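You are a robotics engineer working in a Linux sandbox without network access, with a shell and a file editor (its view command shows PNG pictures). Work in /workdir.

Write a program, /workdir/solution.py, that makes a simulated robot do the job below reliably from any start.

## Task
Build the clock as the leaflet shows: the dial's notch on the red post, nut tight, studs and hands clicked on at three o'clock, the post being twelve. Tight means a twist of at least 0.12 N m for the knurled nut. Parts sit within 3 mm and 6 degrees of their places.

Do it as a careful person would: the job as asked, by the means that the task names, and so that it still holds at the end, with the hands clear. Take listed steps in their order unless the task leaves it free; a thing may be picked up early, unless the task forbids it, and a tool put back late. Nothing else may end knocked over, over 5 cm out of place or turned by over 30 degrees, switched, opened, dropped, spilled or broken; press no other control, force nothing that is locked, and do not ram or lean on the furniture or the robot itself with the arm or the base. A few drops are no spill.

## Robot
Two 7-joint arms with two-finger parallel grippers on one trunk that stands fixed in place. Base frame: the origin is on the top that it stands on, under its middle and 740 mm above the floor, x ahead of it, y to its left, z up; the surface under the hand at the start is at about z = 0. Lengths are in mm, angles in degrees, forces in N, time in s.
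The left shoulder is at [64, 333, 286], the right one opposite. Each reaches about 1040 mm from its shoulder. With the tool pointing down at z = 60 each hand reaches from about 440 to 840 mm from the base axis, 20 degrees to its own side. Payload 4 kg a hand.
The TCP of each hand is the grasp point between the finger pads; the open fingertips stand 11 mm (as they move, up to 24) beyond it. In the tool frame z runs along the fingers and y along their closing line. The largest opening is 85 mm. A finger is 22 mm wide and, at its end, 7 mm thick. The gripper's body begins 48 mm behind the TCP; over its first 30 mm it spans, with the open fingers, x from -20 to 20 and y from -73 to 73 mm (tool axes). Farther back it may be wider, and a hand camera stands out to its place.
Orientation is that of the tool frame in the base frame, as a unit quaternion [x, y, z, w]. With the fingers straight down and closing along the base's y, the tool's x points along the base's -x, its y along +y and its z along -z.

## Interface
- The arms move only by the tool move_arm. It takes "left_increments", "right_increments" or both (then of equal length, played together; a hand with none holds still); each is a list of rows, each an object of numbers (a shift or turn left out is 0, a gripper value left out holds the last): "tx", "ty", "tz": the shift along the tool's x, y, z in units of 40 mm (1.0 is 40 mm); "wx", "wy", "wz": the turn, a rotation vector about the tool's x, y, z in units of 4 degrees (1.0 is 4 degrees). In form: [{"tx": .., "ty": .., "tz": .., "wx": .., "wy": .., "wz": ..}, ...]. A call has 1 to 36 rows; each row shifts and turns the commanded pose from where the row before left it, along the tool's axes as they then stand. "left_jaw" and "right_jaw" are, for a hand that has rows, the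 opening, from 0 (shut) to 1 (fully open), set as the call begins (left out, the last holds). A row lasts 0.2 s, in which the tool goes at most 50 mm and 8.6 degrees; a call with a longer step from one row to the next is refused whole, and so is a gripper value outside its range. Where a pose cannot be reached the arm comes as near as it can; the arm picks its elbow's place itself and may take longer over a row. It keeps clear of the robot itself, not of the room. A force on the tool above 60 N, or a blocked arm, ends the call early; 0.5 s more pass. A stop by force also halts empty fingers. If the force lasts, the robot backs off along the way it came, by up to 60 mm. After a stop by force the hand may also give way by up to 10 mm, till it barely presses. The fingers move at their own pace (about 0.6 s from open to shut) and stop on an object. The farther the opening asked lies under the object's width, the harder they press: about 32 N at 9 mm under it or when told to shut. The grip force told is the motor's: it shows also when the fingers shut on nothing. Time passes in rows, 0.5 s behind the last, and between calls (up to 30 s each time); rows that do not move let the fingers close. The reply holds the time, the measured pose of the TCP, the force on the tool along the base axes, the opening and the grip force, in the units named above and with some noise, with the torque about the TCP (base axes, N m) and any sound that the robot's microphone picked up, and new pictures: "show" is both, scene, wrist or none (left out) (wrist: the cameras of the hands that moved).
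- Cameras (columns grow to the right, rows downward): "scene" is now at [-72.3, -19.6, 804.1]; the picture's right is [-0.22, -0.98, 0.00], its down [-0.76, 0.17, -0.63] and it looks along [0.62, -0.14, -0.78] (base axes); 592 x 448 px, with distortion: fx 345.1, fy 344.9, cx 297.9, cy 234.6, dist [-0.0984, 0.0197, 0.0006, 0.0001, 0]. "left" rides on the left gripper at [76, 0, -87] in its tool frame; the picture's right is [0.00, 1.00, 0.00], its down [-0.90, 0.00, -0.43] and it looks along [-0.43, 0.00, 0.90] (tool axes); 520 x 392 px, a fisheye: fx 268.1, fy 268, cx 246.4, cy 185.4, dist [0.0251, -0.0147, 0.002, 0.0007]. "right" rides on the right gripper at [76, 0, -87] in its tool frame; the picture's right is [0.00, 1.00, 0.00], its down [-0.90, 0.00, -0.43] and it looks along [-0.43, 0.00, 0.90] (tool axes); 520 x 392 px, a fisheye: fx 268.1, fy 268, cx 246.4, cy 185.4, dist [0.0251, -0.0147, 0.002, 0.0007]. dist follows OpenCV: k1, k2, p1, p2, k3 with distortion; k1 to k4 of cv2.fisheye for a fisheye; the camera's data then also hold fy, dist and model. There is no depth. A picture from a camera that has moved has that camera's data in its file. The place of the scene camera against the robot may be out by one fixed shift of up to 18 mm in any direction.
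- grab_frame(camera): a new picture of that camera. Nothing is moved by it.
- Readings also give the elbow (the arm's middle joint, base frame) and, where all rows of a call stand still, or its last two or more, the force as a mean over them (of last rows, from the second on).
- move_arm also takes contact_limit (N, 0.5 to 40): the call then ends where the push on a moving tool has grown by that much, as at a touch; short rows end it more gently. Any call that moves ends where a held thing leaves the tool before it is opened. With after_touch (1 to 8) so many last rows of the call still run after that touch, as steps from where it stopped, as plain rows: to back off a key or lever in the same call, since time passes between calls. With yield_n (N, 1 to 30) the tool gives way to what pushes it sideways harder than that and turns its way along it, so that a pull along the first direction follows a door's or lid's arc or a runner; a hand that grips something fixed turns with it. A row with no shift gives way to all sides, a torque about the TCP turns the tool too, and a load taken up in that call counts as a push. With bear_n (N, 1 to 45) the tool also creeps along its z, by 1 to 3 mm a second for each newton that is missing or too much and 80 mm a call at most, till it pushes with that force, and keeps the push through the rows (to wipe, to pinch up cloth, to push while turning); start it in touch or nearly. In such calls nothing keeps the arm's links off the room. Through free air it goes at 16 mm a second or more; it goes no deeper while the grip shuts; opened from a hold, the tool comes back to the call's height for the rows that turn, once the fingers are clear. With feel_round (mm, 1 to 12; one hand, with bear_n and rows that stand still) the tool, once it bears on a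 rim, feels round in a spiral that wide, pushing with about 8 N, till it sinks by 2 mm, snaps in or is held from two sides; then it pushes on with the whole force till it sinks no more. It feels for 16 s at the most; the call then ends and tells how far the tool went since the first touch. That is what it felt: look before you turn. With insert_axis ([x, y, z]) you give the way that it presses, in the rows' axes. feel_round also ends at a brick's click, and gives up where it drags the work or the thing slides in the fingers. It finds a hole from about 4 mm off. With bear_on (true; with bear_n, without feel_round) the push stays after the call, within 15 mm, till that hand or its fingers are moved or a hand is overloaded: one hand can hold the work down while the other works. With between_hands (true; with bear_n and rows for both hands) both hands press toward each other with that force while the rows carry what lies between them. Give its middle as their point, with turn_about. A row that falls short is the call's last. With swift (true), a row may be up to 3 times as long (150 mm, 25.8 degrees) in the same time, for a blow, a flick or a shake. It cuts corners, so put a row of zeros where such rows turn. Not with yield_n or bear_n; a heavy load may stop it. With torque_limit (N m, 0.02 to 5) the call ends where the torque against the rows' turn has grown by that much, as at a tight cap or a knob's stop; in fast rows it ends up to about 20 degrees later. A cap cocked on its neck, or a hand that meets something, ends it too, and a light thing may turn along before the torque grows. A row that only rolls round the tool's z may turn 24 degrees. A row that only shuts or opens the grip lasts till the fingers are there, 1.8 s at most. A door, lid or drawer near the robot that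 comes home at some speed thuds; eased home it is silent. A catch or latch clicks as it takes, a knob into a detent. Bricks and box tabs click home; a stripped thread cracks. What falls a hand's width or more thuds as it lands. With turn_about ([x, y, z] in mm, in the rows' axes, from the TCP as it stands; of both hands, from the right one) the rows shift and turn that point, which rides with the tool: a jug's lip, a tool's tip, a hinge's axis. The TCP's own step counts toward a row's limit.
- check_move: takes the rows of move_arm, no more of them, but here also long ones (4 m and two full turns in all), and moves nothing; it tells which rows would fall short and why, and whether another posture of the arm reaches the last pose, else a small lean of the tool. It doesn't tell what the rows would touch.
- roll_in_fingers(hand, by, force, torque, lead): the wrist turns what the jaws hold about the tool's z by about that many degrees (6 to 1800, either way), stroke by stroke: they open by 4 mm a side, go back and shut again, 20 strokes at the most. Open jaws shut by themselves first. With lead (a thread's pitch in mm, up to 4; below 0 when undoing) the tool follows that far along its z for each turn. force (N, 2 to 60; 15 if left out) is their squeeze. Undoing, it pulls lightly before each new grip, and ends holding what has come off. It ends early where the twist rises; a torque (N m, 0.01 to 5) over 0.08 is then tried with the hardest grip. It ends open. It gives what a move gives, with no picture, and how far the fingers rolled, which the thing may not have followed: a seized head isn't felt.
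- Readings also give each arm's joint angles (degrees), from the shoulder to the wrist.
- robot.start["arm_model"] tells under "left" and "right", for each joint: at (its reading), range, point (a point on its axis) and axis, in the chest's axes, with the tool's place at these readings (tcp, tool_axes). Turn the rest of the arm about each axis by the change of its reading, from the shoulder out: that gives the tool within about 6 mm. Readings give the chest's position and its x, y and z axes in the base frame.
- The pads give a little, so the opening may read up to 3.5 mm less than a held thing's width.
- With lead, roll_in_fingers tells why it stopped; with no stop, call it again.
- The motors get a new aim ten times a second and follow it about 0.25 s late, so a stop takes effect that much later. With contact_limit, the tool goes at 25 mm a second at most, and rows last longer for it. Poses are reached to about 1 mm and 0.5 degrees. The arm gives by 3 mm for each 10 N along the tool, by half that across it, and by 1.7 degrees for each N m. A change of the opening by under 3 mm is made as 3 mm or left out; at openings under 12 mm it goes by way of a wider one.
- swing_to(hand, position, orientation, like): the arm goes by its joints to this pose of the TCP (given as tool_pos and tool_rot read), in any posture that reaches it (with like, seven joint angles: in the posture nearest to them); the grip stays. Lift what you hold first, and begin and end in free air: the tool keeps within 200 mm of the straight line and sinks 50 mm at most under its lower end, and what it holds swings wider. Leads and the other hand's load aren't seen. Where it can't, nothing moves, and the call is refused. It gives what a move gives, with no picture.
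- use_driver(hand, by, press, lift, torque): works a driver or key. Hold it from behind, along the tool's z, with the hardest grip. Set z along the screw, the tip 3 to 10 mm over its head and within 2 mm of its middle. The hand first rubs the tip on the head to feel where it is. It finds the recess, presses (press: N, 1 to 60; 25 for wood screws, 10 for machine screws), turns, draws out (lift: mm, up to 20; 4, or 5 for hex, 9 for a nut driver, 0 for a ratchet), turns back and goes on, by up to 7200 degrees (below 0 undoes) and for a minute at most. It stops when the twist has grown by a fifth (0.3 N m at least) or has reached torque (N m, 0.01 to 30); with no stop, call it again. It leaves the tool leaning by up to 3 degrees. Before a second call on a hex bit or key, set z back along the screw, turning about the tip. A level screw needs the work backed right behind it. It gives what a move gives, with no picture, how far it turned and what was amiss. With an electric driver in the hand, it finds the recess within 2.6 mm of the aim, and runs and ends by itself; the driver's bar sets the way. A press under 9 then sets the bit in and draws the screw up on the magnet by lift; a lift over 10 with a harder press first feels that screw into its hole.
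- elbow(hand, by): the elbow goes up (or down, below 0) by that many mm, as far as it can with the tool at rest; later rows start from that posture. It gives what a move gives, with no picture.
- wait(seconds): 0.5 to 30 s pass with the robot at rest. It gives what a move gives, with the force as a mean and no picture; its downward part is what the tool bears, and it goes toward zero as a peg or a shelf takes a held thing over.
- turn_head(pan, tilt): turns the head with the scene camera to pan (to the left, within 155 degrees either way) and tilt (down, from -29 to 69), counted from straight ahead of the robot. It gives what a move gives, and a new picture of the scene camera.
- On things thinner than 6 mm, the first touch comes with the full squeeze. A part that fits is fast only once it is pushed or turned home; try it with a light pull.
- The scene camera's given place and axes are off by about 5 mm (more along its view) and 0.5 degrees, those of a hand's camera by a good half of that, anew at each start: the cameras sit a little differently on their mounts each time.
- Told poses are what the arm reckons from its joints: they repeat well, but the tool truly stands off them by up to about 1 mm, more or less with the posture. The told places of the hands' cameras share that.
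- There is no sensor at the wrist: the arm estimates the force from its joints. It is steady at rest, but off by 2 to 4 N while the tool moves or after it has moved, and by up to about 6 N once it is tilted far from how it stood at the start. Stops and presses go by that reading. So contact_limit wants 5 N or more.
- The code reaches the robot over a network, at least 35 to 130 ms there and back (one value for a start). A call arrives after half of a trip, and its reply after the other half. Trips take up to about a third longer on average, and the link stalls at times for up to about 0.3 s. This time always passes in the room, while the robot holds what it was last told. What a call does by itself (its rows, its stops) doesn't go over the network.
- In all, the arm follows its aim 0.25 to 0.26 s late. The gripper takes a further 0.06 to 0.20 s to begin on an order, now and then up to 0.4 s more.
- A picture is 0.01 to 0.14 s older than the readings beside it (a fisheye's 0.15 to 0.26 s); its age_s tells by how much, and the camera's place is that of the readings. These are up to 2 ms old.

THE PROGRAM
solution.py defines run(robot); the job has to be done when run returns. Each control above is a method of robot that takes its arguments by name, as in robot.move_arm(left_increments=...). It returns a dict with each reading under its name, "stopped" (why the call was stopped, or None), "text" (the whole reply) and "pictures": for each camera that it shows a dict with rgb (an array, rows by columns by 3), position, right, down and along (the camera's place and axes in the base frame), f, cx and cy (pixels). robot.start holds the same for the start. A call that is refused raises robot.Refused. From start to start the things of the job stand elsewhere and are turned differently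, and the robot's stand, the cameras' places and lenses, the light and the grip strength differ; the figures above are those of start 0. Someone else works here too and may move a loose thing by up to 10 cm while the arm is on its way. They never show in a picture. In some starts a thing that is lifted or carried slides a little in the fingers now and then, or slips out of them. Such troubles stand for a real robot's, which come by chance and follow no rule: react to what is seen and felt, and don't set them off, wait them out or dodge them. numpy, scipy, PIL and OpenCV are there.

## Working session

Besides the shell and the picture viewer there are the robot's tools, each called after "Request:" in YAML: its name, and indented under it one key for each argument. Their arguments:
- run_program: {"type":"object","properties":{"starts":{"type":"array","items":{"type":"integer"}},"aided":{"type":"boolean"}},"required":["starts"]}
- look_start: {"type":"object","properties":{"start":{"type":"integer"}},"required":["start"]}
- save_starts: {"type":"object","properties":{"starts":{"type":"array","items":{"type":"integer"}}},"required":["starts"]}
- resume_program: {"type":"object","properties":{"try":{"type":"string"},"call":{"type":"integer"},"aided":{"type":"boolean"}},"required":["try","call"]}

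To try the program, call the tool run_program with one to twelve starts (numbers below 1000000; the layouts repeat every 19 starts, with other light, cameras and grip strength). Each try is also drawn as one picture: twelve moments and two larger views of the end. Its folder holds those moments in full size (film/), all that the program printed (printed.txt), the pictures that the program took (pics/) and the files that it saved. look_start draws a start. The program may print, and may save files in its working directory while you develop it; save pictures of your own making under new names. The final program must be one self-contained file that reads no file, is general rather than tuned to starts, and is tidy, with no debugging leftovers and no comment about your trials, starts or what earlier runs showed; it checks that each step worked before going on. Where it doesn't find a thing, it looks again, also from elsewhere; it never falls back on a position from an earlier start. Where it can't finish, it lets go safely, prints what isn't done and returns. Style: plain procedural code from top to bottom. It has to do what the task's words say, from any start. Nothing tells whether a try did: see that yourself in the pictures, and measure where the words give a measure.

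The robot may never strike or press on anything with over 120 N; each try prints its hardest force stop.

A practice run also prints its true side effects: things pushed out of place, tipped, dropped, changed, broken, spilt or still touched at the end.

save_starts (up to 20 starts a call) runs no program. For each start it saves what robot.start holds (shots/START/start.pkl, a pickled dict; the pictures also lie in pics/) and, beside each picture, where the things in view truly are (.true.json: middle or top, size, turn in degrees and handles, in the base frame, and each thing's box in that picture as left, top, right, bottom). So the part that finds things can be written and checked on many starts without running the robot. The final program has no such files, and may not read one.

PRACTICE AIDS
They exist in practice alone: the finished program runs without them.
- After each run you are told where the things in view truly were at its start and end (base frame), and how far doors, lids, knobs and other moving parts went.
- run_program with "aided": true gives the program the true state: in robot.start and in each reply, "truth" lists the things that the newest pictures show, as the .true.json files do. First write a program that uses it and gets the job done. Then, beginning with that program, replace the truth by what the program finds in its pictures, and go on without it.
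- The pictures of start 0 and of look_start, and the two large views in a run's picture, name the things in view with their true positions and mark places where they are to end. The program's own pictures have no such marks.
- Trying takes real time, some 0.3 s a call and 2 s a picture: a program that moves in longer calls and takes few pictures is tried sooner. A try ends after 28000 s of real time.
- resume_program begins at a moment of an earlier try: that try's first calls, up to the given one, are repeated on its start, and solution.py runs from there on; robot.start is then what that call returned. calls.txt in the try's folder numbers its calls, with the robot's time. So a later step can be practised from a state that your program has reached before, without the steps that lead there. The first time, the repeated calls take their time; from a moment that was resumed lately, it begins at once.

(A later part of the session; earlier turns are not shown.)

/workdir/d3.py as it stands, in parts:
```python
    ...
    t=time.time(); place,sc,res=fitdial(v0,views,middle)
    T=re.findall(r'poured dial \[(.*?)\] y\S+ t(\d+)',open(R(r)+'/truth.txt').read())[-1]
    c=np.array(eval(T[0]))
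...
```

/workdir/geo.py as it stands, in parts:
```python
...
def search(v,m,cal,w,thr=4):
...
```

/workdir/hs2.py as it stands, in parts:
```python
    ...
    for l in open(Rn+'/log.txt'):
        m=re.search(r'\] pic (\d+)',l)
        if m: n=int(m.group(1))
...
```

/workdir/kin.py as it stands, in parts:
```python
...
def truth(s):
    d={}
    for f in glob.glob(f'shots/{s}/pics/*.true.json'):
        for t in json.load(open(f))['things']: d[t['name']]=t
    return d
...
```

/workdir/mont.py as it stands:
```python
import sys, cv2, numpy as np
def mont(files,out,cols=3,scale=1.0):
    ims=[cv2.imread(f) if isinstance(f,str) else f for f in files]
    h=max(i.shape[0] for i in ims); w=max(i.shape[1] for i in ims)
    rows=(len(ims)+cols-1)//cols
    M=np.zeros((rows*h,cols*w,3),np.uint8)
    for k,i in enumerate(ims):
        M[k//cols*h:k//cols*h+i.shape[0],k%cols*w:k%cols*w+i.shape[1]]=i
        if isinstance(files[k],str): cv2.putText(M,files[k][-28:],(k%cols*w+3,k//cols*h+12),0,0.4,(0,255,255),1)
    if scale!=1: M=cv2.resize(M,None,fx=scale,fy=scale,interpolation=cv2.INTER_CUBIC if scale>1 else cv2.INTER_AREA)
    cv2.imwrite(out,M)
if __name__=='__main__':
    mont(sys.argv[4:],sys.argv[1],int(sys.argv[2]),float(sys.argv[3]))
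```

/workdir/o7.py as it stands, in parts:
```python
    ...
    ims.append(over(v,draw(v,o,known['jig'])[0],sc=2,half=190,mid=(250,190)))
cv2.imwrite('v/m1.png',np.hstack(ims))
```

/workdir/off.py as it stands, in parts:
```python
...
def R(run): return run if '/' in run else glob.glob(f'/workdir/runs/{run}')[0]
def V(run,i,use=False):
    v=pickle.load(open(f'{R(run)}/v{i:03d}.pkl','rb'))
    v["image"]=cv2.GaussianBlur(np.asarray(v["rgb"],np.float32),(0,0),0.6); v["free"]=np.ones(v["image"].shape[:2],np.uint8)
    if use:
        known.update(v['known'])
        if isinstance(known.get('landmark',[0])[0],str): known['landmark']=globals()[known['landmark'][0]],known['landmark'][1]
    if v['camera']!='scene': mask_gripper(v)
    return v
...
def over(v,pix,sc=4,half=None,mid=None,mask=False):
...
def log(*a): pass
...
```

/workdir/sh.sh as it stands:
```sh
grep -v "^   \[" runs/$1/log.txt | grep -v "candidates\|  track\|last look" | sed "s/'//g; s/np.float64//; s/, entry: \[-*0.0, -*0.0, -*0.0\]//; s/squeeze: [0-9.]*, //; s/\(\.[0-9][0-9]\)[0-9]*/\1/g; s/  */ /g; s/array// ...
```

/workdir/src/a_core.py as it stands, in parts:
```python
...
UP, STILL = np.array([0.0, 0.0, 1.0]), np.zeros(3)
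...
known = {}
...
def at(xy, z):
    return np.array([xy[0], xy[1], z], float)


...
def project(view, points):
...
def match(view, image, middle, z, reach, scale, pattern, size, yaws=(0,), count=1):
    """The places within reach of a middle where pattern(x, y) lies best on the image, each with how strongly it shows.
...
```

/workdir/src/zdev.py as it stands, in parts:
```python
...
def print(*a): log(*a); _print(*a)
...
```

```bash
cd /workdir && cat > o8.py <<'E'
exec(open("off.py").read())
import re
ims=[]
for run in ('079_start6','079_start5','079_start7','079_start1','079_start2','079_start4'):
    T={int(l.split(':')[0][4:]):l for l in open(R(run)+'/truth.txt')}
    n=0
    for l in open(R(run)+'/log.txt'):
        m=re.search(r'\] pic (\d+)',l)
        if m: n=int(m.group(1))
        m=re.match(r'  found ((?:lying )?nut) \[(.*)\] ([\d.]+)',l)
        if m and float(m.group(3))>0.55:
            p=np.array([float(x) for x in m.group(2).split()])
            t=re.search(r'knurled nut \[(.*?)\] y(\S+) t(\d+)',T.get(n,''))
            print(run,n,m.group(1),p,t and t.groups())
            pair=[]
            for i in (n-1,n):
                v=V(run,i,True); c=project(v,p[:3]+4*UP); 
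                pair.append(over(v,np.array([[0,0]]),sc=5,half=19,mid=c))
            im=np.hstack(pair); cv2.putText(im,'%s %s t%s y%s'%(run[-2:],n,t and t.group(3),t and t.group(2)),(3,14),0,0.5,(0,255,255),1); ims.append(im)
cv2.imwrite('v/m1.png',np.vstack([np.hstack((ims+[ims[0]*0]*3)[i:i+4]) for i in range(0,len(ims),4)]))
E
python o8.py | tail -1; grep -l "nut" /workdir/v/*leaf* 2>/dev/null; ls v | grep -i leaf
```

```text
079_start4 61 nut [ 588.09 -393.52    5.27    0.  ] ('588.0, -394.0, 10.0', '71.0', '0')
```

View /workdir/v/m1.png

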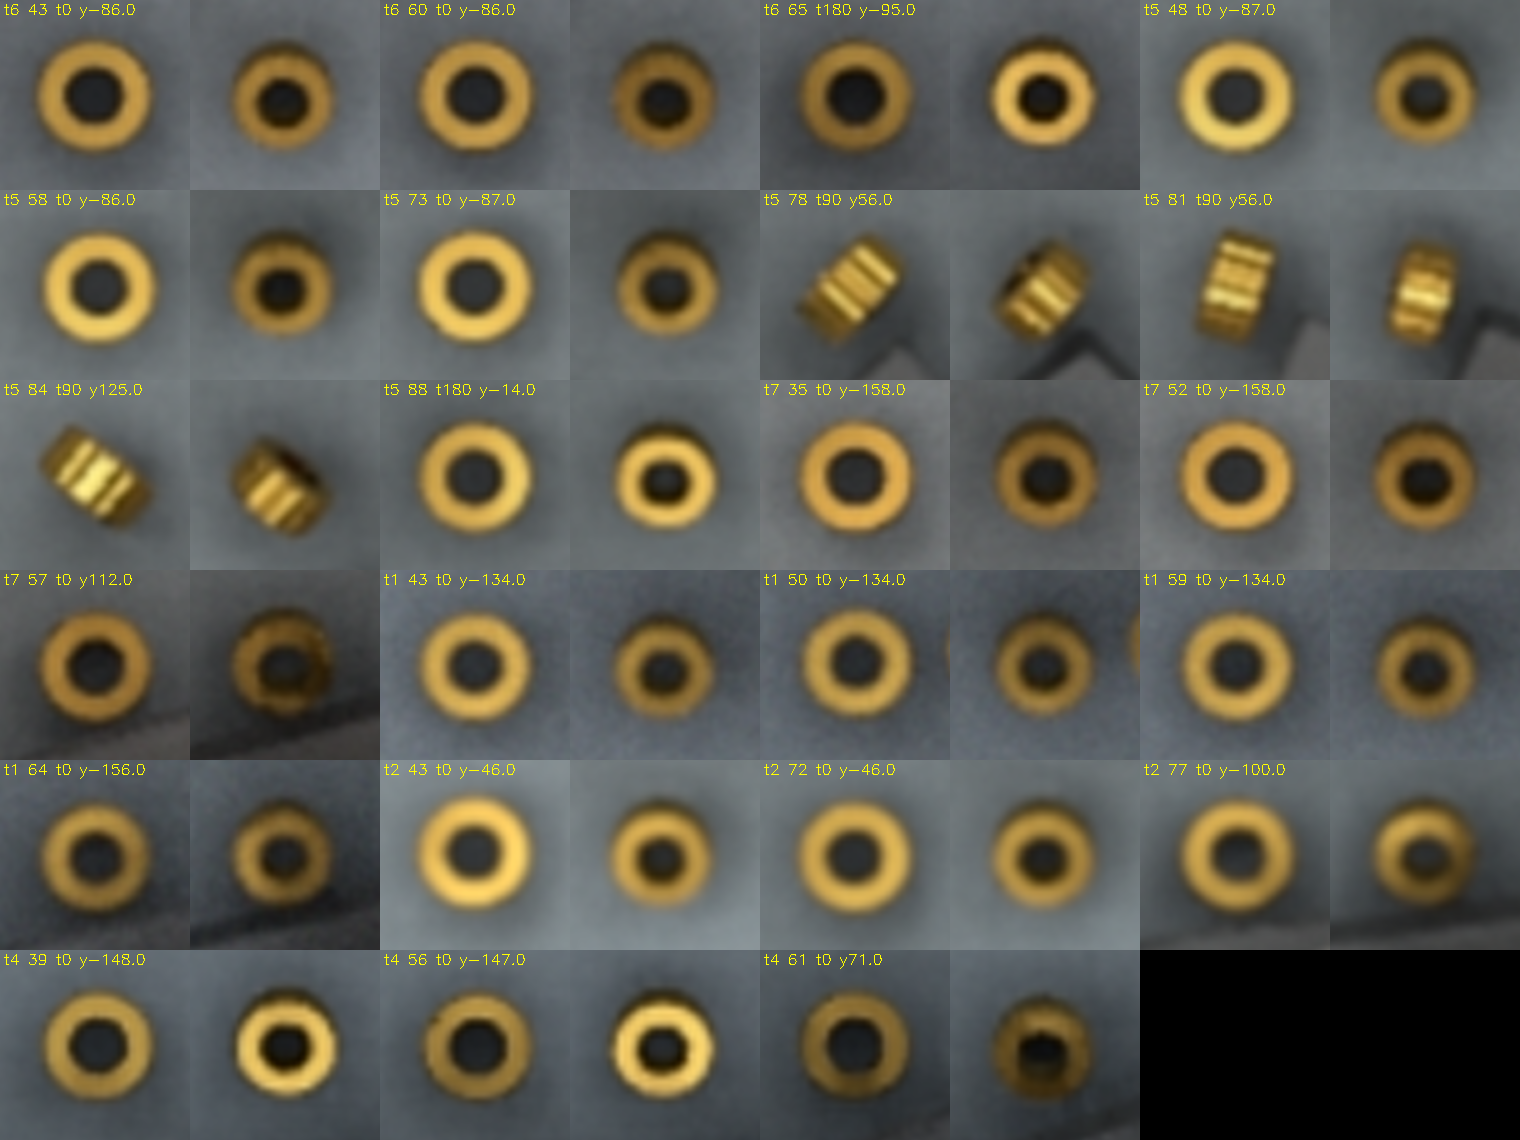

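```bash
cd /workdir && awk '/found minute hand \[ 562.16/{f=1} f{print; n++} n>27{exit}' runs/079_start4/log.txt | cut -c1-330 | grep -v "^  lies"; grep -h "height nut top" runs/07[0-3]*/log.txt runs/06*/log.txt | tr -d '[]' | awk '{printf "%d ", $6+0.5+(($6<-0.5)?-1:0)}' | tr ' ' '\n' | sort -n | uniq -c | tr '\n' ';'
```

```text
  found minute hand [ 562.16 -402.35    4.7   126.49    0.      3.41] 0.9385964912280702
  grasp ({'lean': -6, 'yaw': 0.0, 'offset': [-0.2, 0.0, 26.6], 'tips': 1.2, 'entry': [-0.0, 0.0, 0.0], 'squeeze': 9, 'room': 3, 'opening': 22}, np.float64(-233.5104591416758))
   [809] t1452 {right: 27, right_jaw: 0.26} p[552.1, -389.4, 99.4] e[-0.5  0.1 -0.6] F[0.9, -0.8, -1.4] g21.7/0.0  
   [810] t1454 {right: 5} p[555.9, -394.6, 64.6] e[-0.4 -0.2 -0.1] F[-0.4, -1.4, -0.2] g21.7/0.0  
   [811] pic 173 right ['pick_up', 'take']
  last look [0. 0. 0. 0. 0. 0.] 1.0
   [812] t1454 {right: 1} p[557.8, -396.7, 47.1] e[-0.4  0.2  0.4] F[0.1, -1.6, 1.0] g21.7/0.0  
   [813] t1456 {right: 3, cl: 6} p[559.3, -398.1, 40.2] e[ 0.2 -0.   0.8] F[-0.2, -0.8, 0.4] g21.7/0.0  
   [814] t1457 {right: 3, cl: 6} p[560.1, -398.5, 32.9] e[0.5 0.4 0.8] F[0.9, -0.9, -0.3] g21.7/0.1  
   [815] t1458 {right: 3, right_jaw: 0.04} p[560.0, -398.5, 32.7] e[0.4 0.4 0.6] F[0.9, -0.9, -0.3] g12.0/18.2  
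   [816] t1461 {right: 10} p[553.8, -389.7, 102.0] e[0.7 0.4 0.6] F[1.4, -1.4, 0.0] g12.0/17.7  
   [817] t1465 {right: 19} p[552.9, -389.2, 124.8] e[-0.2  0.9 -0.2] F[0.0, 0.1, -0.8] g12.0/17.8  
   [818] pic 174 right ['carry_aside', 'bring_over']
  in hand minute hand [-0.19 -0.05] 0.6382978723404256 true 23.751321456554493
   [819] t1467 {right: 5} p[646.8, -471.6, 125.5] e[ 0.4 -1.   0.5] F[0.5, -0.3, 0.4] g12.0/18.2  
   [820] pic 175 right ['bring_over', 'bring_over']
  track [-0.18  0.21  0.    0.03] 0.989010989010989
   [821] t1468 {right: 1} p[646.2, -469.8, 119.1] e[ 0.   0.6 -0.1] F[0.3, -0.5, 1.3] g12.0/17.8  
   [822] t1469 {right: 3, cl: 5} p[646.8, -469.9, 114.0] e[0.6 1.  0.2] F[0.1, -0.2, 0.8] g12.0/18.1  
   [823] t1470 {right: 3, cl: 5} p[645.7, -470.6, 110.8] e[-0.2  0.5  4. ] F[0.3, 0.2, 0.9] g12.0/18.0 stopped in row 3 (right hand): the force on the tool changed by as much as was asked; the commanded pose now lies on the row's line, as far along as the tool got 
  lowered to [-0.5  -0.18  5.97]
   [824] t1478 {right: 4, bear_n: 9, feel_round: 2.5, insert_axis: [-0.10127443330732448, -0.0007402516855730956, 0.994858251805614]} p[649.1, -463.7, 107.0] e[ 3.4  6.9 -3.8] F[0.8, -0.6, 8.9] g12.0/18.2  {'the right tool went since the first touch': [3.2, 6.9, -3.8]}
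  felt to [2.9  6.72 2.17]
   [825] t1480 {right: 3, right_jaw: 0.26} p[648.8, -463.4, 106.9] e[-0.3  0.3 -0.1] F[1.3, -0.8, 1.0] g22.0/0.0  
   [826] t1482 {right: 5} p[646.6, -464.3, 125.2] e[-2.5 -0.6 -4.8] F[0.2, -1.9, -0.5] g22.0/0.0  
   [827] pic 176 right ['height_at', 'set_hand']
  track [ 1.37 -0.06  0.   -0.25] 0.9887640449438202
      8 0;      4 1;      1 2;      3 6;     10 7;
```

```bash
cd /workdir && grep -E "^pic 17[3-7]" runs/079_start4/truth.txt | grep -o "^pic [0-9]*\|minute hand [^;]*\|clock movement [^;]*" | tr '\n' ' ' | sed 's/pic/\npic/g'; cat > o9.py <<'E'
exec(open("off.py").read())
ims=[]
for i in (173,174,175,176):
    v=V('079_start4',i,True); ims.append(over(v,np.array([project(v,at(known['jig'],84.5))]),sc=3,half=65,mid=(247,225)))
cv2.imwrite('v/m1.png',np.hstack(ims))
E
python o9.py; grep -h "felt to" runs/0[5-7]*/log.txt | tr -d '[]' | awk '{printf "(%.1f %.1f) ", sqrt($3*$3+$4*$4), $5}'
```

```text
pic 173 clock movement [649.0, -468.0, 60.0] y-45.0 t0 minute hand [548.0, -383.0, 8.0] y37.0 t3 
pic 174 clock movement [649.0, -468.0, 60.0] y-45.0 t0 minute hand [540.0, -406.0, 102.0] y142.0 t5 
pic 175 clock movement [649.0, -468.0, 60.0] y-45.0 t0 minute hand [632.0, -486.0, 102.0] y135.0 t5 
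pic 176 clock movement [650.0, -468.0, 60.0] y-45.0 t0 minute hand [629.0, -475.0, 75.0] y41.0 t90 
pic 177 clock movement [650.0, -468.0, 60.0] y-45.0 t0 minute hand [629.0, -475.0, 75.0] y41.0 t90 (3.0 0.0) (0.7 -0.4) (2.0 1.0) (2.6 0.3) (0.8 -0.2) (0.7 1.1) (0.7 -0.8) (2.6 -2.2) (2.6 0.9) (1.7 0.4) (1.6 0.6) (3.3 0.3) (1.3 2.1) (0.5 -0.2) (1.9 -0.1) (0.6 0.6) (3.5 0.8) (3.0 -0.6) (0.8 0.1) (1.7 0.4) (2.6 0.3) (1.3 -0.6) (2.8 0.3) (2.2 0.7) (3.3 -0.1) (1.1 0.0) (1.4 1.6) (1.1 0.0) (1.3 0.1) (2.4 0.0) (2.4 -0.9) (2.7 1.2) (1.9 0.9) (2.8 0.0) (1.0 -0.3) (1.4 0.7) (2.5 0.7) (1.6 0.2) (3.6 4.4) (1.3 0.7) (4.3 1.2) (1.7 0.8) (2.1 -2.3) (1.9 0.7) (1.5 -0.5) (1.8 2.3) (2.1 0.6) (1.2 1.0) (2.3 -0.8) (1.6 0.5) (0.9 0.8) (2.3 -0.6) (0.2 -0.7) (2.5 0.1) (0.8 0.3) (1.1 -0.7) (1.5 0.6) (2.1 1.3) (2.8 0.4) (2.7 -2.0) (3.5 -0.7) (2.3 0.8) (1.8 1.2) (1.2 0.2) (4.1 0.1) (0.3 -0.7) (3.8 0.2) (2.9 -0.3) (2.7 -1.1) (1.4 -0.9) (3.5 -1.8) (0.5 -0.6) (1.9 0.7) (3.8 0.0) (3.0 -0.8) (1.5 0.6) (1.9 1.0) (2.6 -0.2) (3.3 -0.0) (2.6 -1.3) (1.3 -0.4) (1.7 0.3) (1.8 0.4) (3.7 0.3) (2.7 0.3) (4.0 -0.4) (2.7 -0.2) (2.4 -0.5) (2.0 0.9) (2.5 0.2) (3.1 -0.5) (1.9 -0.6) (4.0 -1.0) (2.7 -0.7) (1.1 1.6) (0.8 -0.4) (3.0 -1.7) (0.3 0.5) (2.6 -0.5) (1.8 -0.3) (1.6 0.5) (7.3 2.2) (2.6 0.8) 
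```

View /workdir/v/m1.png

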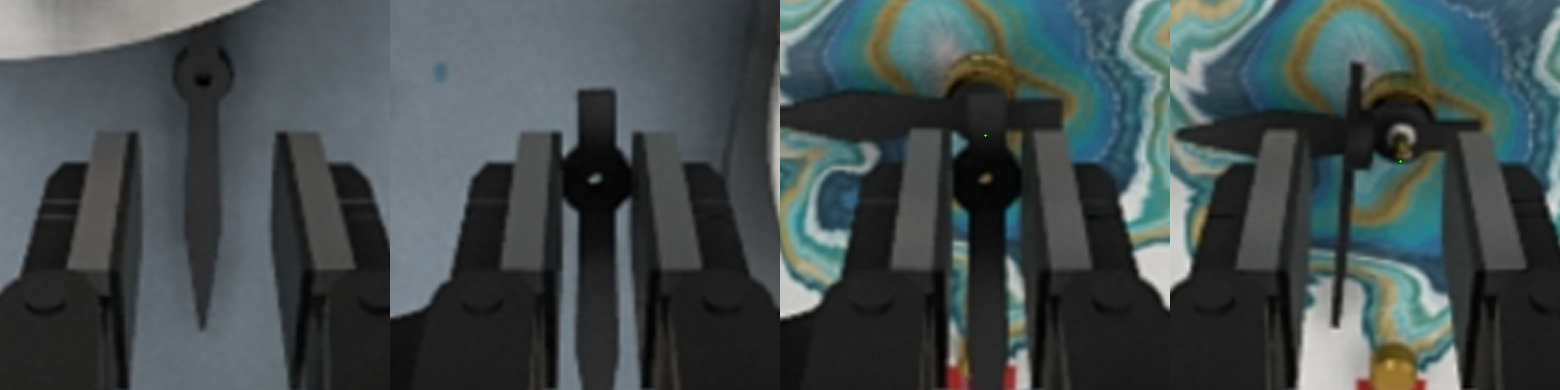

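```bash
cd /workdir && for s in 1 2 4 5 6 7; do echo "#### $s"; sh sh.sh 079_start$s | awk '/^DROP/{printf "\n%s | ", $0; next} /^== mark/{printf " =%s", $5; next} /^ found/{k=$2; if ($3!="[") k=k"_"$3; s=$NF; printf " %s(%s)", k, s; next} /^ grasp/{match($0,/lean: -?[0-9]+/); l=substr($0,RSTART+6,RLENGTH-6); match($0,/room: -?[0-9.]+/); printf " G[%s,%s]", l, substr($0,RSTART+6,RLENGTH-6); next} /^ drag/{printf " DRAG[%s]", $(NF-1); next} /^ free/{printf " lay"} /^ in hand/{printf " +"} /^ stood/{printf " stood"}' | sed 's/\[*(\(\[[^]]*\]\)), [^]]*\]/\1/' | cut -c1-520; echo; done
```

```text
#### 1
 =16 movement_[367.79(0.87) G[0,3]
DROP movement side ([ -81., -187., 23.], 131) |  upturned_movement(0.73) G[-12,0.2] lay upturned_movement(0.76) G[36,3] lay movement(0.96) G[0,3] + =103 rubber_washer(0.82) G[0,3] + =146 =177 nut(0.75) brass_washer(0.83) G[0,3]
DROP brass washer plate ([-23., -96., 7.], 0) |  nut(0.83) brass_washer(0.98) G[-61,2.6] + =247 nut(0.73) G[0,3]
DROP nut plate ([ 37., -92., 10.], 0) |  nut(1.0) G[-6,1.6] + =314 pin-up_stud(0.73) G[0,3] lay pin-up_stud(0.80) G[0,3] lay pin-up_stud(0.91) G[0,3] lay pin-up_stud(0.82) G[0,3] lay pin-up_stud(0.82) G[0,3] lay lying_stud(0.56) G[0,3] + stood stud(0.76) G[0,3]
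DROP stud plate ([ 14., -99., 12.], 90) |  lying_stud(0.64) G[0,1.6] lay lying_stud(0.62) G[0,3] + stood stud(0.76) G[0,3] pin-up_stud(0.69) G[0,3] lay lying_stud(0.56) G[0,3] + stood stud(0.76) G[0,3]
DROP stud plate ([ 30., -99., 12.], 90) |  lying_stud(0.64) G[0,3] lay lying_stud(0.67) G[0,3] + stood stud(0.73) G[0,3] + stud_[551.33(0.76) G[0,3]
DROP stud plate ([-39., -95., 12.], 90) |  lying_stud(0.59) G[0,3] lay lying_stud(0.67) G[0,3] + stood stud(0.76) G[0,3] + stud(0.67) G[0,3] + pin-up_stud(0.75) G[0,3] lay lying_stud(0.53) G[0,3] + stood stud(0.76) G[0,3] stud(0.76) G[0,3] + =852 hour_hand(0.85) G[0,3]
DROP hour hand near ([ -47., -104., 14.], 16) |  hour_hand(0.46) G[0,3] lay hour_hand(0.96) G[0,3] + =925 minute_hand(0.91) G[0,3]
DROP minute hand near ([ -40., -126., 8.], 3) |  minute_hand(0.92) G[-6,3] + =984

#### 2
 =16 movement(1.0) G[0,3]
DROP movement side ([ -64., -201., 23.], 131) |  upturned_movement(0.82) G[-6,0.3] lay upturned_movement(0.70) G[36,3] lay movement(0.90) G[0,3] + =104 rubber_washer(1.0) G[0,3] + =146 =177 nut(0.69) brass_washer(0.64) G[0,2.9]
DROP brass washer plate ([ 49., -92., 7.], 0) |  brass_washer(1.0) G[-61,-0.5] DRAG[0] brass_washer(1.0) G[-61,-0.5] brass_washer(1.0) G[-61,-2.6] DRAG[0] brass_washer(1.0) G[-61,-2.6] brass_washer(1.0) G[-61,-3.9] DRAG[0] brass_washer(0.69) G[-61,2.9] + =313 nut(0.67) G[0,3]
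DROP nut plate ([ 29., -93., 10.], 0) |  nut(0.60) G[-6,0.2] + =379 pin-up_stud(0.66) G[0,3] lay lying_stud(0.62) G[0,3] + stood stud(0.66) G[0,3]
DROP stud plate ([-22., -97., 12.], 90) |  lying_stud(0.54) G[-6,3] lay lying_stud(0.66) G[0,3] + stood lying_stud(0.54) G[0,3] + stood stud(0.73) G[0,3] + stud_[364.91(0.67) G[0,3]
DROP stud plate ([ 1., -98., 12.], 90) |  lying_stud(0.58) G[-6,3] lay lying_stud(0.62) G[0,3] + stood stud(0.64) G[0,3] + lying_stud(0.54) G[0,3] + stood lying_stud(0.64) G[0,3] + stood stud(0.67) G[0,3]
DROP stud plate ([ 42., -100., 12.], 90) |  lying_stud(0.59) G[0,3] + stood stud(0.69) G[0,3] + stud_[446.56(0.73) G[0,3] + =773 hour_hand(0.82) G[0,3]
DROP hour hand near ([ -44., -107., 8.], 4) |  hour_hand(0.96) G[-30,-16.8] DRAG[0] hour_hand(0.9) G[0,3] lay hour_hand(0.94) G[0,3] + =858 minute_hand(0.86) G[0,3]
DROP minute hand near ([ 33., -116., 13.], 11) |  minute_hand(0.26) minute_hand(0.41) hour_hand(0.32) minute_hand(0.27) minute_hand(0.22) minute_hand(0.28) hour_hand(0.14) hour_hand(0.45) minute_hand(0.88) G[-6,3] minute_hand(0.26) hour_hand(0.30) minute_hand(0.30) hour_hand(0.15) minute_hand(0.28) minute_hand(0.36) minute_hand(0.80) G[-6,1] DRAG[-35] minute_hand(0.40) minute_hand(0.27) hour_hand(0.17) minute_hand(0.29) minute_hand(0.24) minute_hand(0.21) minute_hand(0.28) minute_hand(0.39) minute_hand(0.82) G[-6,1

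#### 4
 =16 movement(1.0) G[0,3]
DROP movement side ([ -98., -194., 23.], 131) |  upturned_movement(0.86) G[36,3] lay movement(1.0) G[0,3] + =84 rubber_washer(1.0) G[0,3] + =127 =158 nut(0.98) brass_washer(0.78) G[0,2.8]
DROP brass washer plate ([-12., -95., 7.], 0) |  brass_washer(1.0) G[-61,0.5] DRAG[-35] brass_washer(0.80) G[-61,3.0] + =239 nut(1.0) G[0,3]
DROP nut plate ([-10., -95., 10.], 0) |  nut(0.76) G[-12,3] + =306 stud(1.0) G[0,3]
DROP stud plate ([ 12., -99., 12.], 90) |  lying_stud(0.82) G[0,1.0] + stood stud(0.76) G[0,3] + pin-up_stud(0.69) G[0,3] lay lying_stud(0.69) G[0,3] + stood stud(0.89) G[0,3]
DROP stud plate ([-43., -99., 12.], 90) |  lying_stud(0.70) G[0,2.1] + stood stud(0.76) G[0,3] + stud(0.82) G[0,3]
DROP stud plate ([-11., -98., 12.], 90) |  lying_stud(0.74) G[0,0.3] lay lying_stud(0.66) G[0,3] + stood stud(0.78) G[0,3] + lying_stud(0.67) G[0,3] lay lying_stud(0.85) G[0,3] + stood stud(0.78) G[0,3] + =679 hour_hand(0.9) G[0,3]
DROP hour hand near ([ 62., -102., 9.], 180) |  hour_hand(0.88) G[-30,-3.2] DRAG[0] hour_hand(1.0) G[-12,0.0] lay hour_hand(0.95) G[28,3] lay hour_hand(0.96) G[0,3] + =786 minute_hand(0.91) G[0,3]
DROP minute hand near ([ 11., -132., 8.], 3) |  minute_hand(0.93) G[-6,3] + hour_hand(0.77) minute_hand(0.21) minute_hand(0.21) minute_hand(0.27) minute_hand(0.24) minute_hand(0.19) minute_hand(0.27) hour_hand(0.28) hour_hand(0.18) hour_hand(0.22) minute_hand(0.33) DRAG[0] minute_hand(0.78) G[0,-3.4] DRAG[0] minute_hand(0.71) G[-6,-2.3] minute_hand(0.71) G[-18,-2.7] DRAG[0] minute_hand(0.73) G[-30,-3.5] minute_hand(0.82) G[-30,-4.8] DRAG[0] minute_hand(0.71) G[-30,-4.6] minute_hand(0.78) G[-30,-6.6] DRAG[0] minute_

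#### 5
 =16 movement(1.0) G[0,3]
DROP movement side ([-157., 127., 23.], 131) |  upturned_movement(0.83) G[-6,-0.2] lay upturned_movement(0.90) G[36,3] lay movement(0.97) G[0,3] movement(0.91) G[0,3] + =117 rubber_washer(0.98) G[0,3] + =160 =199 nut(0.67) brass_washer(0.64) G[0,3]
DROP brass washer plate ([-92., 45., 7.], 0) |  brass_washer(0.98) G[-54,-0.7] DRAG[-35] nut(0.66) brass_washer(1.0) G[-61,-0.5] brass_washer(0.91) G[-61,-3.0] DRAG[-35] brass_washer(0.96) G[-61,2.9] + =310 nut(0.78) G[0,3]
DROP nut plate ([-92., 78., 13.], 90) |  lying_nut(0.79) G[-18,1.0] lying_nut(0.85) G[-24,0.4] DRAG[0] lying_nut(0.59) G[0,2.4] lay nut(0.82) G[0,3] + lying_stud(0.41) lying_stud(0.56) lying_stud(0.48) lying_stud(0.41) lying_nut(0.39)

#### 6
 =16 movement(0.99) G[0,3]
DROP movement side ([ -89., -214., 25.], 139) |  upturned_movement(0.70) G[0,3] lay upturned_movement(0.86) G[36,3] lay movement(1.0) G[0,3] + =103 rubber_washer(1.0) G[0,3] + =146 =177 nut(0.80) brass_washer(0.91) G[0,3]
DROP brass washer plate ([-32., -93., 7.], 0) |  brass_washer(1.0) G[-61,0.5] DRAG[-35] brass_washer(1.0) G[-61,0.5] + =257 nut(0.78) G[0,3]
DROP nut plate ([ -28., -113., 10.], 180) |  nut(0.96) G[0,3] + lying_stud(0.5) lying_stud(0.5) lying_stud(0.43) lying_nut(0.37) pin-up_stud(0.73) lying_stud(0.56) lying_nut(0.42)

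#### 7
 =16 movement(0.96) G[0,3]
DROP movement side ([ -47., -161., 30.], 0) |  movement(1.0) G[0,3] + =62 rubber_washer(0.98) G[0,3] + =105 =136 nut(0.76) brass_washer(0.76) G[0,3.0]
DROP brass washer plate ([ 47., -93., 7.], 0) |  brass_washer(1.0) G[-61,-1.2] DRAG[0] brass_washer(0.76) G[-61,2.8] + =216 nut(0.78) G[0,3]
DROP nut plate ([-31., -90., 10.], 0) |  nut(0.85) G[-12,0.9] + =283 stud(0.87) G[0,3]
DROP stud plate ([-55., -97., 12.], 90) |  lying_stud(0.69) G[0,3] stud(0.0) stud(0.80) G[0,3] + stud(0.76) G[-6,3]
DROP stud plate ([ 43., -99., 12.], 90) |  lying_stud(0.69) G[0,3.0] + stood stud(0.85) G[-6,3] + stud(1.0) G[-6,3]
DROP stud plate ([-27., -98., 12.], 90) |  lying_stud(0.87) G[0,0.3] + stood stud(0.83) G[-6,3] + lying_stud(0.83) G[0,3] + stood stud(0.89) G[0,3] + =581 hour_hand(0.87) G[0,3]
DROP hour hand near ([ 17., -115., 8.], 4) |  hour_hand(0.96) G[-30,-12.6] DRAG[0] hour_hand(0.98) G[-6,1.0] + =648 minute_hand(0.89) G[0,3]
DROP minute hand near ([ 11., -134., 8.], 3) |  minute_hand(0.93) G[0,3.0] + =701
```

```bash
cd /workdir && ls && wc -l src/* && cat src/g_steps.py
```

```text
b1.py
build.py
cal0.npy
d1.py
d2.py
d3.py
d4.py
d5.py
dd.py
dr.py
drop.py
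e1.py
e10.py
e11.py
e12.py
e2.py
e3.py
e4.py
e5.py
e6.py
e7.py
e8.py
e9.py
ed.py
el.py
fallen.pkl
final.py
full.py
geo.py
h1.py
h2.py
h3.py
h4.py
hs.py
hs2.py
ih.py
ih2.py
jumps.py
k1.py
kin.py
lg.sh
lg2.sh
lg3.sh
lg4.py
lg4.sh
lib0.py
m1.py
m2.py
m3.py
m4.py
m5.py
mont.py
mounts.pkl
mv.py
o1.py
o2.py
o3.py
o4.py
o5.py
o6.py
o7.py
o8.py
o9.py
off.py
p1.py
p2.py
p3.py
p4.py
p5.py
p6.py
pics
pl.py
probe.py
runs
s1.py
s10.py
s11.py
s12.py
s2.py
s3.py
s4.py
s5.py
s6.py
s7.py
s8.py
s9.py
sh.sh
shots
sol_038.py
sol_053.py
sol_069.py
sol_074.py
solution.py
src
src_bak023
src_bak046
src_bak047
src_bak053
src_bak069
src_bak074
src_old
st.py
start0
sv.py
t1.py
t2.py
t3.py
t4.py
t5.py
t6.py
v
x1.py
x2.py
x3.py
x4.py
x5.py
y1.py
y2.py
z.py
z2.py
  352 src/a_core.py
  130 src/b_fit.py
  145 src/c_jig.py
  305 src/d_find.py
  291 src/e_grasp.py
  271 src/f_dial.py
  271 src/g_steps.py
   98 src/h_turn.py
   64 src/y_run.py
   46 src/zdev.py
 1973 total


# ---------------------------------------------------------------- the other parts, in the leaflet's order

BUSH = ring(4, BUSH_TOP, 18.5, count=20)
FREE_WAYS = (0, 180, 90, 270, 45, 135, 225, 315)


def across(way):
    """The tool's yaw across a direction of the clock, the one of the two that suits the wrist better."""
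    return min(known["jig"][3] + way + np.array([90, -90]), key=lambda yaw: abs(roll_of(yaw, known["jig"]) - 180))


def height_at(name, seat, way=0.0):
    """Measures a part that stands over its seat, from where the tool is: its place, and the share of its outline."""
    view = look()
    track_jig(view)
    place = np.r_[to_base(known["jig"], seat), known["jig"][3] + way]
    turns = np.arange(-14, 15, 2) if name in HANDS else [0]
    start = clearest(name, view, [place + [0, 0, rise, angle] for rise in range(-1, 20) for angle in turns])
    seen, share = measure(name, [view], start, 3.0, 0.4)
    log("  height", name, seen - place, share)
    return seen - place, share


def fit_movement():
    hints, seat = next_part(), [0, 0, SEAT["movement"]]
    for _ in range(10):
        fetched = fetch("movement", hints, seat, (0, 90, 180, 270))
        if fetched is None:
            continue
        grip, position, rotation = fetched
        if approach(position + 9 * UP, rotation):
            shift(-11 * UP, step=1.5, contact_limit=6)
        log("  movement at", pose()[0] - position)
        let_go(grip, 12, 100)
        views = close_views(at(known["jig"], SEAT["movement"]))
        track_jig(views[0])
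        jig = known["jig"]
        body = np.r_[at(jig, SEAT["movement"] + 2), jig[3]]
        body, share = fit_place(views, darkness, box(28.3, 28.3, 16, 9), body, [3, 3, 4, 4], (7, 4, 3, 2))
        shaft, _ = fit_place(views, yellowness, BUSH, np.r_[at(body, 0), 0], [2, 2, 0, 0])
        log("  movement seat", body - jig, share, shaft - jig)
        if share > 0.6 and apart(body, jig) < 2 and body[2] < SEAT["movement"] + 1 and apart(shaft, jig) < 2.5:
            known["rim"] = JIG_RIM - np.r_[to_local(jig, shaft[:3]), 0, 0]
            known["jig"] = np.r_[shaft[:3], jig[3]]
            return
        hints[:] = [body]
    raise Trouble("the movement doesn't sit in the jig")


def thread_on(name, hints):
    """Lowers a washer or the nut over the shaft and lets go of it. False where it never got to the shaft."""
    seat = [0, 0, SEAT[name]]
    ways = sorted(FREE_WAYS, key=lambda way: abs(roll_of(known["jig"][3] + way, known["jig"]) - 180))
    fetched = fetch(name, hints, seat, ways)
    for attempt in range(4):
        if fetched is None:
            return False
        grip, position, rotation = fetched
        last = SEAT[name] + 1.3 - min(grip["tips"], 0)
        heights = np.array([SHAFT_TOP + 9, SHAFT_TOP + 3, 79.5, 72.5, last])
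        approach(position + (last - SEAT[name]) * UP, rotation, heights - last, limit=5)
        reached = SEAT[name] + pose()[0][2] - position[2]
        log("  threaded to", reached, pose()[0] - position)
        if holding(grip) and name != "rubber washer" and (75 if name == "nut" else BUSH_TOP - 2) < reached < 80:
            feel_in(8)
            reached = SEAT[name] + pose()[0][2] - position[2]
        if reached < 80 or not holding(grip) or attempt == 3:
            break
        goal = bring_over(grip, seat, ways)
        fetched = None if goal is None else (grip, *goal)
    let_go(grip, 10, 115)
    return True


def washer_seated(name):
    """Presses a washer down the shaft, and feels how high it stands over the surface round it. False where there is none."""
    thickness = PARTS[name]["outline"][0, 2]
    for roll in (180, 130, 230, 90):
        sight_jig()
        jig, yaw = known["jig"], bearing(known["jig"]) + roll
        step = press_home(jig, yaw, 0, 11, SEAT[name], 5) - press_home(jig, yaw, 0, 30, SEAT[name], 5)
        log("  washer step", step)
        if step < thickness + 1.3:
            return step > thickness / 2
    raise Trouble("the %s is stuck on the shaft" % name)


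def fit_washer(name):
    hints = next_part()
    for _ in range(16):
        if thread_on(name, hints) and washer_seated(name):
            return
    raise Trouble("the %s isn't on the shaft" % name)


def screw_down():
    """Rolls the nut down its thread until it resists with more than the twist asked for. False where it never does."""
    for _ in range(7):
        sight_jig()
        approach(at(known["jig"], SEAT["nut"] + 4 + tip_reach(16)), known["aim"]["right"][1], (16, 8, 0))
        reply = command("roll_in_fingers", hand="right", by=1800, force=20, torque=0.18, lead=0.75)
        known["aim"]["right"] = pose()
        move(at(pose()[0], 118), step=8, still=2)
        if "torque asked" in str(reply["stopped"]):
            return True
    return False


def fit_nut():
    hints = next_part()
    for _ in range(12):
        if not thread_on("nut", hints):
            continue
        error, share = height_at("nut top", [0, 0, SEAT["nut"]])
        if share > 0.4 and error[2] < 10 and screw_down():
            error, share = height_at("nut top", [0, 0, SEAT["nut"]])
            if error[2] < 2.5:
                return
    raise Trouble("the nut isn't tight")


def snapped():
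    """Whether more parts have clicked on, and not popped off again, than had been counted before."""
    return known["clicks"] > known["counted"]


def feel_in(push):
    """Feels the held part off a rim and into its seat."""
    shift(STILL, still=3, bear_n=push, feel_round=2.5, insert_axis=[float(value) for value in -UP @ pose()[1]])
    known["aim"]["right"] = pose()


def push_down(lowest, most):
    """Pushes down in steps, giving way sideways, until a click, too much force or the tool's lowest height."""
    rest = force()
    for _ in range(16):
        load = force() - rest
        if snapped() or load[2] > most or pose()[0][2] < lowest:
            break
        shift(at(np.clip(0.15 * load, -0.8, 0.8), -2.5), still=1)


def lower_in(position, rotation, lifts):
    """Lowers the held part to just over the pose that seats it. False where it stays on the rim of its seat."""
    known["counted"] = known["clicks"]
    approach(position + 2 * UP, rotation, lifts, limit=5)
    log("  lowered to", pose()[0] - position)
    if 3.5 < pose()[0][2] - position[2] < 8:
        feel_in(9)
        log("  felt to", pose()[0] - position)
    return pose()[0][2] - position[2] <= 3.5


def press_home(point, yaw, lean, opening, top, most=40):
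    """Presses on a part with the fingertips, either side of what stands in its middle, until it clicks or resists.

    Gives how far above the part's proper top they got to."""
    rotation, known["counted"] = downward(yaw, lean), known["clicks"]
    position = at(point, top) - tip_reach(opening) * rotation[:, 2]
    start = max(position[2] + 22, 113)
    travel(at(position, start), yaw, lean, height=pose()[0][2], jaw=opening)
    approach(position, rotation, (start - position[2], start - position[2] - 3, 0), limit=6)
    if most < 8 and pose()[0][2] > position[2] + 6:
        feel_in(8)
    push_down(position[2] - 3, most)
    rest = pose()[0][2] - position[2]
    log("  pressed to", pose()[0] - position, force(), snapped())
    move(at(position, start + 3), step=8)
    set_jaw(26)
    return rest


def place_part(name, hints, seat, ways, lifts):
    """Fetches a stud or a hand and lowers it into its seat. Gives the grip and the pose that seats it, or None.

    Where it won't go in, it is laid on the board, so that the seat and the part can be looked at afresh."""
    fetched = fetch(name, hints, seat, ways)
    for attempt in range(3):
        if fetched is None or lower_in(*fetched[1:], lifts):
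            return fetched
        grip = fetched[0]
        goal = bring_over(grip, seat, ways) if attempt < 2 else None
        fetched = None if goal is None else (grip, *goal)
    shift(30 * UP, step=8)
    hints[:] = [to_base(known["jig"], seat), lay_down(grip, grip["lean"])]
    return None


def fit_stud(way):
    hints, seat = next_part(), HOLE_RADIUS * heading(way) + SEAT["stud"] * UP
    for _ in range(16):
        if known["clicks"] > len(known["studded"]):     # a stud has clicked in where it was only stood up
            known["studded"].append(spare_hole())
        if way in known["studded"]:
            return
        placed = place_part("stud", hints, seat, way + np.array(FREE_WAYS[:2] if way == 0 else FREE_WAYS), (16, 10, 5, 0))
        if placed is None:
            continue
        grip, position, _ = placed
        push_down(position[2] - 1.5, 22)
        log("  pushed to", pose()[0] - position, force(), snapped())
        let_go(grip, 8, 115)
        if not snapped():
            press_stud(way)
        if snapped():
            known["studded"].append(way)
            return
        hints[:] = [to_base(known["jig"], seat)]
    raise Trouble("a stud isn't clicked in")


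def press_stud(way):
    """Presses on the stud in a hole with the shut fingers, turned so that they miss the red post."""
    point = to_base(known["jig"], HOLE_RADIUS * heading(way))
    yaw = bearing(point) + 180 if way else across(way)
    press_home(point, yaw, lean_for(point), 0, SEAT["stud"] + 8, 32)


def fit_studs():
    for way in sorted((0, 90, 180, 270), key=lambda way: way == spare_hole()):
        fit_stud(way)
    for way in known["studded"]:
        if known["clicks"] < 4:
            sight_jig()
            press_stud(way)
    if known["clicks"] < 4:
        raise Trouble("a stud has come loose")


def turn_hand(grip, seat, way, error):
    """Takes a hand that sits on the shaft by its hub, and turns it back by what it is off."""
    position, rotation = seating(dict(grip, offset=grip["offset"] * UP), seat, [way], -15)
    travel(at(position, 130), yaw_of(rotation) + error[3], jaw=22)
    approach(position + 1.5 * UP, known["aim"]["right"][1], limit=6)
    set_jaw(PARTS[grip["kind"]]["width"] - 3)
    move(known["aim"]["right"][0], rotation, swing=3, still=1)
    let_go(grip, 10, 130)


def set_hand(grip, seat, way):
    """Turns a hand that sits loose on the shaft to its hour, and presses it home. False where it doesn't click."""
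    presses = 0
    for _ in range(7):
        error, share = height_at(grip["kind"], seat, way)
        if snapped() and share > 0.5 and abs(error[3]) > 6:
            raise Trouble("the %s has clicked on askew" % grip["kind"])
        if snapped():
            return True
        if share < 0.4 or error[2] > 4 or presses == 2:
            break
        if abs(error[3]) > 2.5:
            turn_hand(grip, seat, way, error)
        else:
            presses += 1
            press_home(known["jig"], across(way), 0, 14, seat[2] + 5.5)
    return False


def fit_hand(name):
    hints, seat, way = next_part(), [0, 0, SEAT[name]], -90 if name == "hour hand" else 0
    for _ in range(16):
        placed = place_part(name, hints, seat, [way], np.array([SHAFT_TOP + 8, SHAFT_TOP + 2.5, SEAT[name] + 2]) - SEAT[name] - 2)
        if placed is None:
            continue
        let_go(placed[0], 10, 130)
        if set_hand(placed[0], seat, way):
            return
        hints[:] = [to_base(known["jig"], seat)]
    raise Trouble("the %s isn't clicked on" % name)
```

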